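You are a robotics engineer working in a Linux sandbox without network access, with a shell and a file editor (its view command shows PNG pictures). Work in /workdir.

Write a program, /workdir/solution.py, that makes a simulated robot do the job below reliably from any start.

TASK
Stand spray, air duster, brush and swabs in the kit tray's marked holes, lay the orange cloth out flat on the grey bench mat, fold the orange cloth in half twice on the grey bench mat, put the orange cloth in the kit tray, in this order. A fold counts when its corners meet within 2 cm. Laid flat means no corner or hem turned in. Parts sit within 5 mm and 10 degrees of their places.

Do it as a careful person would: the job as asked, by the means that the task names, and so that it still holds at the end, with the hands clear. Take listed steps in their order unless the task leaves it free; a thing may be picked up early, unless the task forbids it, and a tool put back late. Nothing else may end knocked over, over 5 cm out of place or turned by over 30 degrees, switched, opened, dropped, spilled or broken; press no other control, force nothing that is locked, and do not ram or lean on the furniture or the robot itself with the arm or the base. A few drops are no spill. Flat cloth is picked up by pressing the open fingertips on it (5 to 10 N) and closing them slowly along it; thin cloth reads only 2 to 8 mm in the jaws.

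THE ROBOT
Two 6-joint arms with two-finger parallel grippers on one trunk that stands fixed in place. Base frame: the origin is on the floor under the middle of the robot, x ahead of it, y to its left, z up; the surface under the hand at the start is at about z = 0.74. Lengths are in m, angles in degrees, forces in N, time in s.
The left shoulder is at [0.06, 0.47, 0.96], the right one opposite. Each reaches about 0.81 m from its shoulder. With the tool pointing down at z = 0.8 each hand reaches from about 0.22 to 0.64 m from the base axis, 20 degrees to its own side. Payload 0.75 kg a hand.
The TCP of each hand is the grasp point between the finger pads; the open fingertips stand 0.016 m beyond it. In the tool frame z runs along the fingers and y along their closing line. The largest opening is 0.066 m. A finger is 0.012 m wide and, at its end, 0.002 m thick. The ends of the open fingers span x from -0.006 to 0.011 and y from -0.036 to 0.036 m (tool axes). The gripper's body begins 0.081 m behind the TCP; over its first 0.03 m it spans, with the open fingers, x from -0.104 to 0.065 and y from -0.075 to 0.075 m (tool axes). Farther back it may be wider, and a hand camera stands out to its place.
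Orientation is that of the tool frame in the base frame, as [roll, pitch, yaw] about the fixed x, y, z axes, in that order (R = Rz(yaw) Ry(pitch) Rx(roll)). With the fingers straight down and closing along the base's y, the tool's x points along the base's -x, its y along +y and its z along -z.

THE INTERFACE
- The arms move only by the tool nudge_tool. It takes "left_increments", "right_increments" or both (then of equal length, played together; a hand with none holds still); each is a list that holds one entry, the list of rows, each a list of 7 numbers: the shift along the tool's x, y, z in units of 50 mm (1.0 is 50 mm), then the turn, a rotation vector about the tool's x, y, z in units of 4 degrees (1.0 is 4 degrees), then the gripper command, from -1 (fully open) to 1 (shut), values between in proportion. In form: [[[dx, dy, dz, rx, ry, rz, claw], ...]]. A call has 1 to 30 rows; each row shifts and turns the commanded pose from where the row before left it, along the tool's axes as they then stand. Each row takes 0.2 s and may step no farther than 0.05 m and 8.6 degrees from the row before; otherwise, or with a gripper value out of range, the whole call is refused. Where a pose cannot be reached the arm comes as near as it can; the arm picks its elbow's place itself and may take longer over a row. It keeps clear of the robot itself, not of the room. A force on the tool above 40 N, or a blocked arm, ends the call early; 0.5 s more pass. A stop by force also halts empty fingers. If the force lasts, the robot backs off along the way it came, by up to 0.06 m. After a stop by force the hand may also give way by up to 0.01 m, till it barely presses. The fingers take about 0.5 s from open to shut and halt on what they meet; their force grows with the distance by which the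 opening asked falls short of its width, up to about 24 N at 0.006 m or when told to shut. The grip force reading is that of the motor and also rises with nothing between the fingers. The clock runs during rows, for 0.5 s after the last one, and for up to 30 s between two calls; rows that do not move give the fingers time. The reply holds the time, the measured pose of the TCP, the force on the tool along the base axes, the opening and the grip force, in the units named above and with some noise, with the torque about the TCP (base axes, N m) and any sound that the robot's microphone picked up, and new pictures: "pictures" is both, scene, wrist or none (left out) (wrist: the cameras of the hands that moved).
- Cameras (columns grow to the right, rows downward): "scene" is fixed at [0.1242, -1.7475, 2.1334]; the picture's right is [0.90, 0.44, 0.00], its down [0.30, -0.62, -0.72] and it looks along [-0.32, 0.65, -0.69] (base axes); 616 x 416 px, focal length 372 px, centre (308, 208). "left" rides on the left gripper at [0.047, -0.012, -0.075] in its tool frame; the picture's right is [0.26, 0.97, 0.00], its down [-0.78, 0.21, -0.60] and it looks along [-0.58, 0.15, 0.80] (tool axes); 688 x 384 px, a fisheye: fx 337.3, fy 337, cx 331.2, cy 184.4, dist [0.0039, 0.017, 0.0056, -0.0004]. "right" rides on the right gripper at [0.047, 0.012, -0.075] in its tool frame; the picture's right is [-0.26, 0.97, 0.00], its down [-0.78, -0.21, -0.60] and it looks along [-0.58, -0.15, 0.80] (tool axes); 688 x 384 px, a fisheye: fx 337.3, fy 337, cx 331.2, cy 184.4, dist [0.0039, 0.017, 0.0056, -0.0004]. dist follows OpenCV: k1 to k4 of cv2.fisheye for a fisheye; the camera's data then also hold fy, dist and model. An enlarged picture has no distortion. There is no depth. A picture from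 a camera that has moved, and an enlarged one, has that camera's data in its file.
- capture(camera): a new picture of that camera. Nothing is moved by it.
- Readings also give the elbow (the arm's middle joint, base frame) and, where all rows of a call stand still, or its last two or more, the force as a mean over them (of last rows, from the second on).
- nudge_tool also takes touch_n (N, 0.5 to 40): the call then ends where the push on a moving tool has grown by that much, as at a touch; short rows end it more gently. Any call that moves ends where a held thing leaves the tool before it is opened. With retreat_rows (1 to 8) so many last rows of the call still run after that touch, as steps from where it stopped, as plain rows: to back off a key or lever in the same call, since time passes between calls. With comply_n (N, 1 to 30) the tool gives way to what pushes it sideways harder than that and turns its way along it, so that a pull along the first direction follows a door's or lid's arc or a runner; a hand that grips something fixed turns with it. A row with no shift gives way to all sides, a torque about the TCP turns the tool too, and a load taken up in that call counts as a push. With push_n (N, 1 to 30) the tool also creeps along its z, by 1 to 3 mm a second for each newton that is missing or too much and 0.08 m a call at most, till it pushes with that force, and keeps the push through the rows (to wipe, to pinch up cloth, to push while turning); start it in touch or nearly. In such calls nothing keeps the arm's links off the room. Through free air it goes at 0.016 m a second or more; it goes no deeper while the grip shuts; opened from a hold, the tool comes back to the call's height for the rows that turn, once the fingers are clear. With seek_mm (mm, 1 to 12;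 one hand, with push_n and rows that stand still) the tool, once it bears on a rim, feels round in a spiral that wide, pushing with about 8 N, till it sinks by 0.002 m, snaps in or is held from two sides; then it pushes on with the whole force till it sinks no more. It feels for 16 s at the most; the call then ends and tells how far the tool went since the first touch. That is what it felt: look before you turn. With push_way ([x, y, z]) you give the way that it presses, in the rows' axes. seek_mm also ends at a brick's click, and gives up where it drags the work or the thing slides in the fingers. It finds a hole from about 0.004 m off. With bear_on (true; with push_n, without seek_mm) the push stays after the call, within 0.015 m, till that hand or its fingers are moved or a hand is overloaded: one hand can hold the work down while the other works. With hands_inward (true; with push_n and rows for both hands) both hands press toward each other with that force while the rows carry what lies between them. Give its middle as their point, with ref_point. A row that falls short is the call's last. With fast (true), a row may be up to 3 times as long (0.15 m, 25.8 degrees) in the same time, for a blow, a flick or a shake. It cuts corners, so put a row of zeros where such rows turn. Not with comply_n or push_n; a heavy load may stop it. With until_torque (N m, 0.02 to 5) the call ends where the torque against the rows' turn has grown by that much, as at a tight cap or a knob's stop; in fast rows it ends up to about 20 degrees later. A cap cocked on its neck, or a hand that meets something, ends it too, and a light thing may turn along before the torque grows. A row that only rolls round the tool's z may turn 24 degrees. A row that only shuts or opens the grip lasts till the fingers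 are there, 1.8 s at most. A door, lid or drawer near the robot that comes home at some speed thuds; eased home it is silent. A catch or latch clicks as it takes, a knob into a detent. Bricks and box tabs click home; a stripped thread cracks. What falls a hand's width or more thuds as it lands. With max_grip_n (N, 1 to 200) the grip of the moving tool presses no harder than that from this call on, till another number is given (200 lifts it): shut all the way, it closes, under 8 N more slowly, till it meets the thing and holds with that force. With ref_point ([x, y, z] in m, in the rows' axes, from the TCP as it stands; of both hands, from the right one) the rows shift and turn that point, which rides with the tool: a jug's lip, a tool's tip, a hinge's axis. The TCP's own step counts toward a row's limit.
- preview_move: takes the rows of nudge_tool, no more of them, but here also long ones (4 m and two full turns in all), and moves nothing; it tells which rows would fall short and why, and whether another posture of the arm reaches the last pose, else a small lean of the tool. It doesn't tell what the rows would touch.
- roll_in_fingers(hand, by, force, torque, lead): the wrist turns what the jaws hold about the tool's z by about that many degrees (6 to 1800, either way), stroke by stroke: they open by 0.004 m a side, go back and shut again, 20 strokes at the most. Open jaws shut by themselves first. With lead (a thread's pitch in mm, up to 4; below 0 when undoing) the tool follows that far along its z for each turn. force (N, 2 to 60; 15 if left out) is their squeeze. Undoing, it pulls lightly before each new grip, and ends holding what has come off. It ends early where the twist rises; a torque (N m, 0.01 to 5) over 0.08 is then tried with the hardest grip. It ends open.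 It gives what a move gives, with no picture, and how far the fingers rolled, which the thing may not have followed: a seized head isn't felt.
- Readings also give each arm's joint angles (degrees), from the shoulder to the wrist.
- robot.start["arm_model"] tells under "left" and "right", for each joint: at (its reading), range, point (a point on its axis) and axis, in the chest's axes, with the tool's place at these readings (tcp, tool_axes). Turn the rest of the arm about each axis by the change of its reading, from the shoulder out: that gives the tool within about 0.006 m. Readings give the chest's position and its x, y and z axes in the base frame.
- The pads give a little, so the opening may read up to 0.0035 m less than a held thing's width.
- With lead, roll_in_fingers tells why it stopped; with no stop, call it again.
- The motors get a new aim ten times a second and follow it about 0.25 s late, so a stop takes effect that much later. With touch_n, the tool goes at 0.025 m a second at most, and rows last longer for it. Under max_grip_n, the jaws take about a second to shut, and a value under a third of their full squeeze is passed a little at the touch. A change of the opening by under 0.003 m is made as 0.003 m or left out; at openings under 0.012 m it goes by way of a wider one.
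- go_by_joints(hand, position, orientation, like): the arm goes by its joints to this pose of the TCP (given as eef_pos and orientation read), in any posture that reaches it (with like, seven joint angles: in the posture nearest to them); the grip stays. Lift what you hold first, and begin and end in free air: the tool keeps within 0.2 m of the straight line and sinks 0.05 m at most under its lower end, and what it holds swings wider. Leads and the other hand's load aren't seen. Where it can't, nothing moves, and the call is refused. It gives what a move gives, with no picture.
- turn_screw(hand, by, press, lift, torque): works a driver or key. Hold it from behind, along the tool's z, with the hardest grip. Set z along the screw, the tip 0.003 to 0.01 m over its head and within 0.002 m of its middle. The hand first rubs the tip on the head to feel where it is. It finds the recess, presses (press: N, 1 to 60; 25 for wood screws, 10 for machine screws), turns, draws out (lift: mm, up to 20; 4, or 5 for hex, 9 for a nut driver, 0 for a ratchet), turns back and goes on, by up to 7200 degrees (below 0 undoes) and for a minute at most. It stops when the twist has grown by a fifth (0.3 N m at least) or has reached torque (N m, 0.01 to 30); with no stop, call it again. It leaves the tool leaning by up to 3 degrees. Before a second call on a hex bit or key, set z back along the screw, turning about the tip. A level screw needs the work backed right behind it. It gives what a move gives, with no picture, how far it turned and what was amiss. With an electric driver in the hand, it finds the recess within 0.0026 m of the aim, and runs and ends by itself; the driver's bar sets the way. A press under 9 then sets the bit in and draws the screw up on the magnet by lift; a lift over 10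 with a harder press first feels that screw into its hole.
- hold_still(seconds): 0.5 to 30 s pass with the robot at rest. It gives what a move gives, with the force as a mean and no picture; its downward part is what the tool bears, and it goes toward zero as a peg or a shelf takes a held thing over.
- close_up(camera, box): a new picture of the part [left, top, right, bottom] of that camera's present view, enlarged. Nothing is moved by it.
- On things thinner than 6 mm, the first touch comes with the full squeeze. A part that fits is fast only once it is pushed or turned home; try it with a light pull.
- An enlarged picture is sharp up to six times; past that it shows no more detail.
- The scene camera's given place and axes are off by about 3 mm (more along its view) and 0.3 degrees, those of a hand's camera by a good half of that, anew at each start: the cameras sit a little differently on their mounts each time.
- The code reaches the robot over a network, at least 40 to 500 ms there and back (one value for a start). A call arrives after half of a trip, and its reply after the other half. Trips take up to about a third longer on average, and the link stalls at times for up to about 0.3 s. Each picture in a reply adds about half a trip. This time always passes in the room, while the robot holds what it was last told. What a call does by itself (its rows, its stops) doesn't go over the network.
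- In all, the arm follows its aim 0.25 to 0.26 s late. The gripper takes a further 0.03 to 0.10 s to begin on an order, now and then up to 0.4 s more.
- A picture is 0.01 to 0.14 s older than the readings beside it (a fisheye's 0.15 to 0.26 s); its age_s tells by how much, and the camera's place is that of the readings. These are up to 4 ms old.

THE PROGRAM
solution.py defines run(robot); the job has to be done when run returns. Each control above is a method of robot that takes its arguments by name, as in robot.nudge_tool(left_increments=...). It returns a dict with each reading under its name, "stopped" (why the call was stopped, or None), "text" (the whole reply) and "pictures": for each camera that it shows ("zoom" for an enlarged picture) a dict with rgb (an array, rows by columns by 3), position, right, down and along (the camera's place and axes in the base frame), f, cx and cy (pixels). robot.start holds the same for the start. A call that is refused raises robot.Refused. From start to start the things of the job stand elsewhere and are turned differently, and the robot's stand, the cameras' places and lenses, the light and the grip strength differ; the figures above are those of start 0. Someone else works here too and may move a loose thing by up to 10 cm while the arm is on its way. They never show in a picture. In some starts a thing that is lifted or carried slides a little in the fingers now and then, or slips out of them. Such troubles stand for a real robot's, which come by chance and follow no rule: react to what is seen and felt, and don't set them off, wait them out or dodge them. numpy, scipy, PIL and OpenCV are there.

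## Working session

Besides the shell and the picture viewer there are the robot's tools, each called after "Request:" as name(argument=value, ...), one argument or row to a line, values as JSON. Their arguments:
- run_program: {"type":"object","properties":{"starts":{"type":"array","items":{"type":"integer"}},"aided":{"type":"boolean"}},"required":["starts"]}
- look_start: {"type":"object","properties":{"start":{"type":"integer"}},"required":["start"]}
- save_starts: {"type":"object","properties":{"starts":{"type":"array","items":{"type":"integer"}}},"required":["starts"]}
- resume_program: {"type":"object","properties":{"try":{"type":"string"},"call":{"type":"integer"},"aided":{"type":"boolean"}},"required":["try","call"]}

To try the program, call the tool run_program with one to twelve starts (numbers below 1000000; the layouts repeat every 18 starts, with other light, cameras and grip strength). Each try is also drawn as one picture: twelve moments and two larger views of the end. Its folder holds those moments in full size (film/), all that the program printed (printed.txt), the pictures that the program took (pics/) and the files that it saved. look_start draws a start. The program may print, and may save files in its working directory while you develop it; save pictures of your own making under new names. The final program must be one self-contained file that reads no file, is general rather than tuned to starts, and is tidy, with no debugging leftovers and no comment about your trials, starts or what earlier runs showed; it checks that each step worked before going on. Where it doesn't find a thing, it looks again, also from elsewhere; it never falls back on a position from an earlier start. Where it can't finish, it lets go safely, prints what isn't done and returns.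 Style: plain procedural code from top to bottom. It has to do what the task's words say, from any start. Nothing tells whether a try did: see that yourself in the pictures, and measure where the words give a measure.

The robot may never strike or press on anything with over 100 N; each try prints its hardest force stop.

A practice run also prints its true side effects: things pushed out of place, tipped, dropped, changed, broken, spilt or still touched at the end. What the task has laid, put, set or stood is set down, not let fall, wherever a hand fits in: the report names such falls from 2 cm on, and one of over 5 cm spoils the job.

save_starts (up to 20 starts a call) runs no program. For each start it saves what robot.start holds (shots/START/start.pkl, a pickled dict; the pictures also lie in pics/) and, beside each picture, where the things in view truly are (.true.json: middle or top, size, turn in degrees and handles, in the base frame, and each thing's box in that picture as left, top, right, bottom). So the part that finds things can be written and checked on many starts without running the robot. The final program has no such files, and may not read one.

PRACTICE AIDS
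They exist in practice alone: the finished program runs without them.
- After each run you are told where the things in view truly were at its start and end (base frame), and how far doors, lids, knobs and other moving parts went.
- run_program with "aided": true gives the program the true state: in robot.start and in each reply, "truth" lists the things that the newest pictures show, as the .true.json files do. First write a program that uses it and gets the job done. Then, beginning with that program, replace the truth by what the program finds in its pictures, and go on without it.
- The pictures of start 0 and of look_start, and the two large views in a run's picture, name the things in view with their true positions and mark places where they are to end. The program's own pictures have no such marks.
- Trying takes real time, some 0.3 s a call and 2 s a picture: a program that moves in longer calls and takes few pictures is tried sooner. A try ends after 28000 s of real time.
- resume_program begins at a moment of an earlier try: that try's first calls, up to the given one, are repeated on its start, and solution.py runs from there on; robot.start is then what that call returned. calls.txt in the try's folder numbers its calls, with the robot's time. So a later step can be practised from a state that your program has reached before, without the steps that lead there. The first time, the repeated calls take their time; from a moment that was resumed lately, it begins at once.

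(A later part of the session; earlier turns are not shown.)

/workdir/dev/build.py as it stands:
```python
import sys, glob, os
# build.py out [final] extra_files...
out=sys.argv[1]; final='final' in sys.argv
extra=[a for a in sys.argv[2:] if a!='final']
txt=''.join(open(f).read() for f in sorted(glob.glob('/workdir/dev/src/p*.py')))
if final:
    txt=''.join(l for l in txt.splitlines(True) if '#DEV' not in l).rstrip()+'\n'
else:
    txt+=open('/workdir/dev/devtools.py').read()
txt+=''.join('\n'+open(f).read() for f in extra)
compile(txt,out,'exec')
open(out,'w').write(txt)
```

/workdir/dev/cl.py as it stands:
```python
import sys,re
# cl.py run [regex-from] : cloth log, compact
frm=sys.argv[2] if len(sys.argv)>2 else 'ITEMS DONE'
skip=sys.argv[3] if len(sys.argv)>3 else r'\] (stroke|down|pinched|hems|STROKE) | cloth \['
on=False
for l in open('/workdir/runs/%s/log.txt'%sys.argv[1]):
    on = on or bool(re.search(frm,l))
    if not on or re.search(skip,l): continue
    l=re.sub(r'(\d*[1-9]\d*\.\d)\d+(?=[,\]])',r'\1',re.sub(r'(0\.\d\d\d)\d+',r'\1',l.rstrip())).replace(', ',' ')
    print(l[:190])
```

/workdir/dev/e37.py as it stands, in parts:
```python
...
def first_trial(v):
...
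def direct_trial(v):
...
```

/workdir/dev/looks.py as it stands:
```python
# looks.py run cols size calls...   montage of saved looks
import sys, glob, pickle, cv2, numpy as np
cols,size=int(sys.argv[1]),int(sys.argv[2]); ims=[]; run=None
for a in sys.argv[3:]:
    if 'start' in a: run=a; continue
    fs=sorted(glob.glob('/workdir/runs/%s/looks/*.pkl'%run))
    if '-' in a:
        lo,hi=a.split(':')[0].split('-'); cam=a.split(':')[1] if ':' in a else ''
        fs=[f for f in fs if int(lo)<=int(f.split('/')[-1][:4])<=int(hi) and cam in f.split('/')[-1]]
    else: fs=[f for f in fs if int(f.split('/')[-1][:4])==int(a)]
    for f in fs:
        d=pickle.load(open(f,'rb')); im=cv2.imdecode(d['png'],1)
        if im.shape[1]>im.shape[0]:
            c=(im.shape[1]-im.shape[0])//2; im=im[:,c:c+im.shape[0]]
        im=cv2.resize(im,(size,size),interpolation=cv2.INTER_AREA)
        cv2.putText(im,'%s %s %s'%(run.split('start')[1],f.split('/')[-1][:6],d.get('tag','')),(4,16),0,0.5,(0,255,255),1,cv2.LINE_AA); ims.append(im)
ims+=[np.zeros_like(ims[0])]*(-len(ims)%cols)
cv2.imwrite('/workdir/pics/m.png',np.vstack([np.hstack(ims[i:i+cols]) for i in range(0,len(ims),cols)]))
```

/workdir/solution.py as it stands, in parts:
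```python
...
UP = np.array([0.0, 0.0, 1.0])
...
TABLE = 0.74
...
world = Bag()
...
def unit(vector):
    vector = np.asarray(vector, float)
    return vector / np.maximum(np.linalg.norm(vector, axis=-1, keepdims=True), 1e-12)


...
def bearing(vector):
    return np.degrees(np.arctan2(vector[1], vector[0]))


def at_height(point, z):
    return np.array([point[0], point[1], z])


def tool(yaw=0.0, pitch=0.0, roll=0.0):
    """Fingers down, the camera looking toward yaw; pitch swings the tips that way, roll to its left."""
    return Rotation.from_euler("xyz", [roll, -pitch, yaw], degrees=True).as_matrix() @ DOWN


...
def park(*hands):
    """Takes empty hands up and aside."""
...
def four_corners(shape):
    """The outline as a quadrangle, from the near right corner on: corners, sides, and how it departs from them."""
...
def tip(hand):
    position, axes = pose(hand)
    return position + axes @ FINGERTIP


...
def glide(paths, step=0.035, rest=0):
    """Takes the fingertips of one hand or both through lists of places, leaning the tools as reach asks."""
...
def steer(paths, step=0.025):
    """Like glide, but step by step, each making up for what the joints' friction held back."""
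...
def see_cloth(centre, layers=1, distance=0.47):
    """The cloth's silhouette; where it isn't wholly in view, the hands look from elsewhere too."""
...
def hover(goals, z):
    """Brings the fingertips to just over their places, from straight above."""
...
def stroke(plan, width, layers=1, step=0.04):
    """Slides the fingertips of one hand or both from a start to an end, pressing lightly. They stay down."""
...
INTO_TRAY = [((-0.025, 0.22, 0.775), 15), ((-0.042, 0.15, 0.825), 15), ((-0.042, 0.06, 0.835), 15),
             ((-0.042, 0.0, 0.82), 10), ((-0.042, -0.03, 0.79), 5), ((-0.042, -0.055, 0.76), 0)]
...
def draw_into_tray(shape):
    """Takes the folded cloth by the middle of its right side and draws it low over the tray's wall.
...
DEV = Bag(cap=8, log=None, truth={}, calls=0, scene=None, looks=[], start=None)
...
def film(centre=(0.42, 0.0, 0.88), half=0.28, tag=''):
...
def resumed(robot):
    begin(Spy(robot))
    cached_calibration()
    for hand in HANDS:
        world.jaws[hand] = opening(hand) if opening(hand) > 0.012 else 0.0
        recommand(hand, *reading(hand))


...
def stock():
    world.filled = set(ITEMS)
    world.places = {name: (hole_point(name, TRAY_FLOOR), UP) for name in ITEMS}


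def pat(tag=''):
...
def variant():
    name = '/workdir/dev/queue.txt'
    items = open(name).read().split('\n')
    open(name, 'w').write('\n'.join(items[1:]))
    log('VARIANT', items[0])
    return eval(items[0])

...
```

View /workdir/pics/m.png

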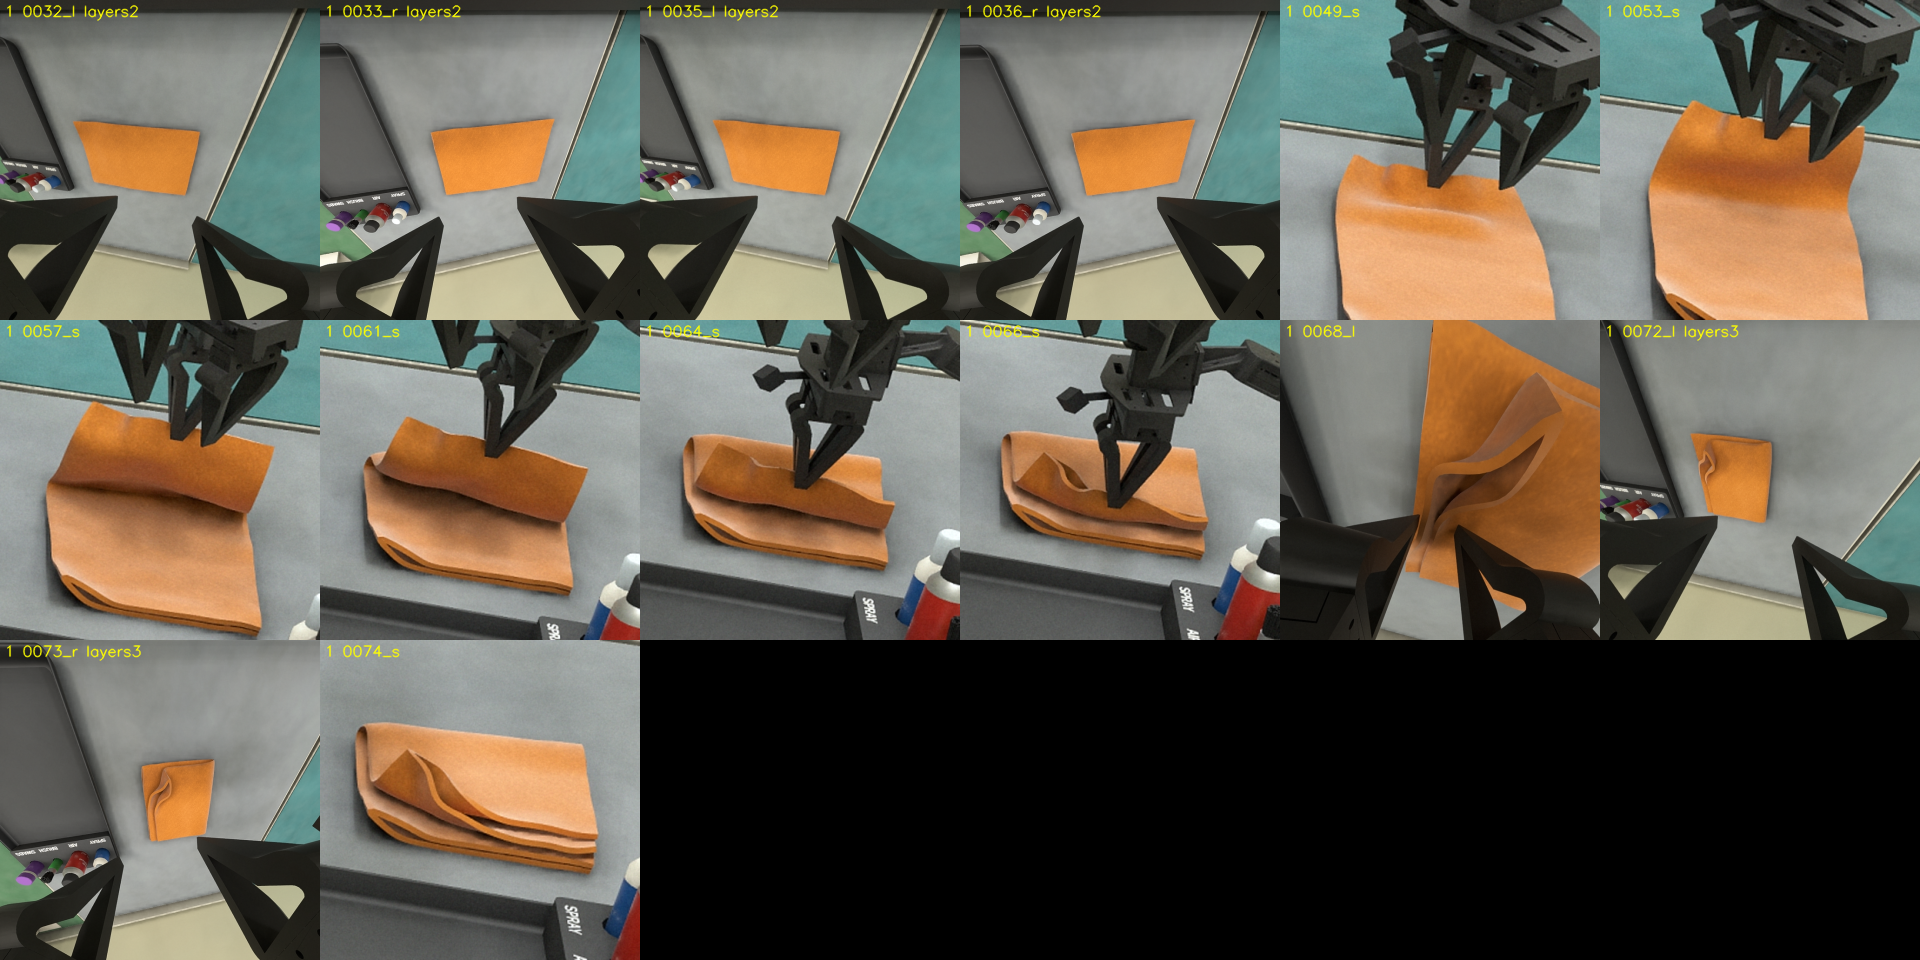

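```bash
cd /workdir
tail -2 runs/080_start1/calls.txt; cat > dev/e38.py <<'E'
def smooth_trial(v):
    shape = see_cloth((0.39, 0.0), 3, 0.34)
    hand, corners = 'right', four_corners(shape).corners
    ahead = np.cross(unit(corners[1] - corners[0]), UP)
    park('left')
    axes = tool(bearing(ahead) + 180, 10)
    for share, start, end, width, height in v['strokes']:
        edge = corners[0] + share * (corners[1] - corners[0])
        if height:
            world.jaws[hand] = width
            hover({hand: (edge - start * ahead, axes)}, TABLE + height)
            steer({hand: [(at_height(edge - end * ahead, TABLE + height), axes)]}, 0.015)
        else:
            stroke({hand: (edge - start * ahead, edge - end * ahead, axes)}, width, 4, 0.015)
        pat('stroked')
        glide({hand: [(tip(hand) + 0.04 * UP, axes)]}, 0.02)
        pat('lifted')
        film((0.39, edge[1] + 0.07, 0.76), 0.12)
    see_cloth((0.39, 0.0), 3, 0.34)
    film((0.39, edge[1] + 0.07, 0.76), 0.12)


def run(robot):
    resumed(robot)
    stock()
    v = variant()
    if 'order' in v: DEV.order = v['order']
    if 'way' in v: INTO_TRAY[:] = v['way']
    if 'first' in v: first_trial(v['first'])
    if 'direct' in v: direct_trial(v['direct'])
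    if 'smooth' in v: smooth_trial(v['smooth'])
    if 'stow' in v: draw_into_tray(see_cloth((0.39, 0.0), 3, 0.34)); pat('end')
E
cat > dev/queue.txt <<'E'
dict(order=[1,2,3,0], smooth=dict(strokes=[(0.5, 0.045, 0.025, 0.066, 0), (0.2, 0.06, 0.0, 0.03, 0.028)]), stow=1, way=[((-0.025, 0.22, 0.775), 20), ((-0.042, 0.15, 0.82), 20), ((-0.042, 0.06, 0.83), 20), ((-0.042, 0.0, 0.815), 20), ((-0.042, -0.03, 0.785), 20), ((-0.042, -0.055, 0.76), 20)])
dict(order=[1,2,3,0], smooth=dict(strokes=[(0.25, 0.06, 0.0, 0.045, 0.028), (0.75, 0.045, 0.025, 0.03, 0)]))
E
python3 dev/build.py solution.py dev/e37.py dev/e38.py
```

```text
370 496.2 s close_up
371 496.6 s close_up
```

Request:
resume_program(
  try="080_start1",
  call=370,
  aided=true,
)

```text
start 1: the program ran to its end; ended at 581 s after 67 calls; force stops 0; side effects: none; picture: runs/081_start1/film.png
truly, at the start (base frame, m): screen spray bottle middle [0.314, 0.157, 0.795], turned 107.0 degrees; air duster can middle [0.245, 0.18, 0.802], turned -127.0 degrees; keyboard brush middle [0.448, 0.263, 0.788], turned -86.0 degrees; swab tube middle [0.531, 0.11, 0.783], turned 111.0 degrees; orange cloth middle [0.376, -0.032, 0.763], its own corners [[0.288, 0.024, 0.752], [0.365, -0.059, 0.742], [0.334, -0.094, 0.794], [0.448, 0.08, 0.743]], 27% lying open; grey bench mat top [0.484, -0.048, 0.74], turned -90.0 degrees; kit tray top [0.315, -0.29, 0.744], turned -90.0 degrees; kit tray middle [0.355, -0.29, 0.757], turned -90.0 degrees
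truly, at the end (base frame, m): screen spray bottle middle [0.473, -0.213, 0.799], turned 85.0 degrees; air duster can middle [0.472, -0.268, 0.806], turned -171.0 degrees; keyboard brush middle [0.472, -0.322, 0.792], turned 93.0 degrees; swab tube middle [0.472, -0.37, 0.787], turned -18.0 degrees; orange cloth middle [0.311, -0.29, 0.756], its own corners [[0.387, -0.362, 0.766], [0.377, -0.35, 0.747], [0.379, -0.368, 0.747], [0.385, -0.37, 0.762]], 26% lying open; grey bench mat top [0.484, -0.048, 0.74], turned -90.0 degrees; kit tray top [0.315, -0.29, 0.744], turned -90.0 degrees; kit tray middle [0.355, -0.29, 0.757], turned -90.0 degrees; key cap middle [0.275, -0.527, 0.757], turned 0.0 degrees; key cap middle [0.315, -0.527, 0.757], turned -90.0 degrees; key cap middle [0.355, -0.527, 0.757], turned -90.0 degrees; key cap middle [0.395, -0.527, 0.757], turned -90.0 degrees; key cap middle [0.275, -0.565, 0.757], turned -90.0 degrees; key cap middle [0.315, -0.565, 0.757], turned -90.0 degrees; key cap middle [0.355, -0.565, 0.757], turned 0.0 degrees; key cap middle [0.435, -0.527, 0.757], turned -90.0 degrees
```

Request:
resume_program(
  try="080_start1",
  call=370,
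  aided=true,
)

```text
start 1: the program ran to its end; ended at 530 s after 29 calls; force stops 0; side effects: none; picture: runs/082_start1/film.png
truly, at the start (base frame, m): screen spray bottle middle [0.314, 0.157, 0.795], turned 107.0 degrees; air duster can middle [0.245, 0.18, 0.802], turned -127.0 degrees; keyboard brush middle [0.448, 0.263, 0.788], turned -86.0 degrees; swab tube middle [0.531, 0.11, 0.783], turned 111.0 degrees; orange cloth middle [0.376, -0.032, 0.763], its own corners [[0.288, 0.024, 0.752], [0.365, -0.059, 0.742], [0.334, -0.094, 0.794], [0.448, 0.08, 0.743]], 27% lying open; grey bench mat top [0.484, -0.048, 0.74], turned -90.0 degrees; kit tray top [0.315, -0.29, 0.744], turned -90.0 degrees; kit tray middle [0.355, -0.29, 0.757], turned -90.0 degrees
truly, at the end (base frame, m): screen spray bottle middle [0.473, -0.213, 0.799], turned 85.0 degrees; air duster can middle [0.472, -0.268, 0.806], turned -171.0 degrees; keyboard brush middle [0.472, -0.322, 0.792], turned 93.0 degrees; swab tube middle [0.472, -0.37, 0.787], turned -18.0 degrees; orange cloth middle [0.393, -0.016, 0.752], its own corners [[0.465, -0.09, 0.764], [0.467, -0.084, 0.743], [0.463, -0.101, 0.744], [0.462, -0.101, 0.761]], 27% lying open; grey bench mat top [0.484, -0.048, 0.74], turned -90.0 degrees; kit tray top [0.315, -0.29, 0.744], turned -90.0 degrees; kit tray middle [0.355, -0.29, 0.757], turned -90.0 degrees
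```

```bash
cd /workdir; python3 dev/cl.py 081_start1 VARIANT | cut -c1-130; python3 dev/cl.py 082_start1 VARIANT | cut -c1-130; python3 dev/looks.py 5 360 081_start1 6-200:s 081_start1 60-200:r 082_start1 6-200:s
```

```text
[2 498] VARIANT dict(order=[1,2,3,0] smooth=dict(strokes=[(0.5 0.045 0.025 0.066 0) (0.2 0.06 0.0 0.03 0.028)]) stow=1 way=[((-0.0
[5 500] SEEN cover 0.27 mid [396 -2] sides [154 159 157 150] diag [224 213] bends [72 67 67 67] dent 0 bulge 6 turn 0
[5 500]   TRUE 0.26 top 0.796 sides [18 2 4 17] diag [20 2] [[470 -61 762] [469 -79 743] [469 -81 748] [467 -78 762]] SPREAD 20
[12 512] PAT stroked K [465 -85 756] x [3 -1 -3 0] y [3 -9 -6 11] z [3 8 25 26] SPREAD 20 0.26 0.767 tips [[319 301 1018] [388 -54
[13 513] PAT lifted K [466 -85 754] x [2 -1 -2 1] y [4 -8 -6 11] z [3 7 21 23] SPREAD 19 0.27 0.778 tips [[319 301 1018] [383 -62 
[21 521] PAT steer K [467 -85 754] x [1 -2 -2 2] y [4 -8 -6 11] z [3 7 21 23] SPREAD 19 0.27 0.767 tips [[319 301 1018] [348 -81 7
[21 521] PAT stroked K [467 -85 754] x [1 -2 -2 2] y [4 -8 -6 11] z [3 7 21 23] SPREAD 19 0.27 0.767 tips [[319 301 1018] [348 -81
[22 522] PAT lifted K [467 -85 754] x [1 -2 -2 2] y [4 -8 -6 11] z [3 7 21 23] SPREAD 19 0.27 0.77 tips [[319 301 1018] [342 -88 7
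[26 526] SEEN cover 0.27 mid [395 -9] sides [155 165 152 151] diag [222 217] bends [68 70 60 67] dent 1 bulge 7 turn 0
[26 526]   TRUE 0.27 top 0.77 sides [7 12 2 17] diag [19 10] [[469 -74 763] [468 -81 743] [465 -93 747] [465 -91 761]] SPREAD 19
[30 529] SEEN cover 0.27 mid [395 -9] sides [155 165 152 151] diag [222 218] bends [65 70 61 69] dent 1 bulge 7 turn 0
[30 529]   TRUE 0.27 top 0.77 sides [7 12 2 17] diag [19 10] [[469 -74 763] [468 -81 743] [465 -93 747] [465 -91 761]] SPREAD 19
[43 547] scooped 0.008 [8.3 30.6 8.5]
[43 547] PAT scooped K [465 -85 756] x [0 -3 -2 4] y [4 -8 -4 8] z [3 14 25 24] SPREAD 17 0.24 0.78 tips [[319 300 1017] [399 -60 
[46 550] PAT steer K [435 -115 766] x [-4 -4 0 7] y [1 -6 -1 6] z [3 29 39 33] SPREAD 16 0.24 0.793 tips [[319 300 1017] [372 -82 
[50 554] PAT steer K [358 -195 820] x [-12 -6 5 12] y [-2 -3 1 4] z [57 85 93 84] SPREAD 24 0.21 0.85 tips [[319 301 1017] [315 -1
[54 558] PAT steer K [380 -260 826] x [-10 -3 4 9] y [-2 -5 1 7] z [60 92 100 93] SPREAD 21 0.21 0.859 tips [[319 301 1017] [316 -
[57 561] PAT steer K [379 -320 809] x [-11 -2 5 8] y [-4 -5 2 8] z [43 74 82 78] SPREAD 23 0.21 0.845 tips [[319 301 1017] [315 -2
[59 564] PAT steer K [382 -342 778] x [-9 -3 4 7] y [2 -7 -1 6] z [11 42 51 48] SPREAD 16 0.24 0.814 tips [[319 301 1017] [315 -31
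[61 566] PAT steer K [383 -359 760] x [-3 -2 1 5] y [12 -7 -6 2] z [7 16 29 30] SPREAD 19 0.24 0.789 tips [[319 301 1017] [315 -34
[66 580] SEEN cover 0.28 mid [315 -286] sides [154 168 154 159] diag [227 222] bends [73 56 59 61] dent 0 bulge 7 turn 1
[66 580]   TRUE 0.26 top 0.775 sides [16 18 6 8] diag [10 22] [[389 -359 766] [379 -347 747] [382 -365 747] [388 -367 762]] SPREAD
[66 580] PAT end K [384 -359 756] x [-5 -3 3 5] y [12 -6 -7 1] z [7 7 22 26] SPREAD 21 0.26 0.775 tips [[319 301 1018] [273 -333 1
[2 498] VARIANT dict(order=[1,2,3,0] smooth=dict(strokes=[(0.25 0.06 0.0 0.045 0.028) (0.75 0.045 0.025 0.03 0)]))
[5 500] SEEN cover 0.27 mid [396 -1] sides [154 159 157 150] diag [224 213] bends [72 66 59 66] dent 0 bulge 7 turn 0
[5 500]   TRUE 0.26 top 0.796 sides [18 2 4 17] diag [20 2] [[470 -61 762] [469 -79 743] [469 -81 748] [467 -78 762]] SPREAD 20
[13 513] PAT steer K [469 -76 754] x [0 0 -1 2] y [-3 -5 -3 11] z [3 8 22 23] SPREAD 16 0.27 0.77 tips [[319 300 1018] [356 -80 76
[13 513] PAT stroked K [469 -76 754] x [0 0 -1 2] y [-3 -5 -3 11] z [3 8 22 23] SPREAD 16 0.27 0.77 tips [[319 300 1018] [356 -80 
[14 514] PAT lifted K [469 -76 754] x [0 0 -1 2] y [-3 -5 -3 11] z [3 8 22 23] SPREAD 16 0.27 0.77 tips [[319 300 1018] [349 -87 7
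[22 523] PAT stroked K [467 -86 753] x [1 0 -1 0] y [6 -8 -6 7] z [3 9 20 21] SPREAD 15 0.26 0.77 tips [[318 301 1018] [427 -53 75
[23 525] PAT lifted K [465 -90 753] x [3 -1 -2 1] y [10 -7 -7 4] z [3 4 21 25] SPREAD 17 0.27 0.768 tips [[318 301 1019] [421 -61 
[27 529] SEEN cover 0.27 mid [394 -11] sides [157 164 154 151] diag [222 221] bends [78 60 65 70] dent 0 bulge 6 turn -2
[27 529]   TRUE 0.27 top 0.768 sides [6 17 1 11] diag [11 18] [[466 -86 764] [468 -80 743] [464 -97 744] [463 -97 761]] SPREAD 18
```

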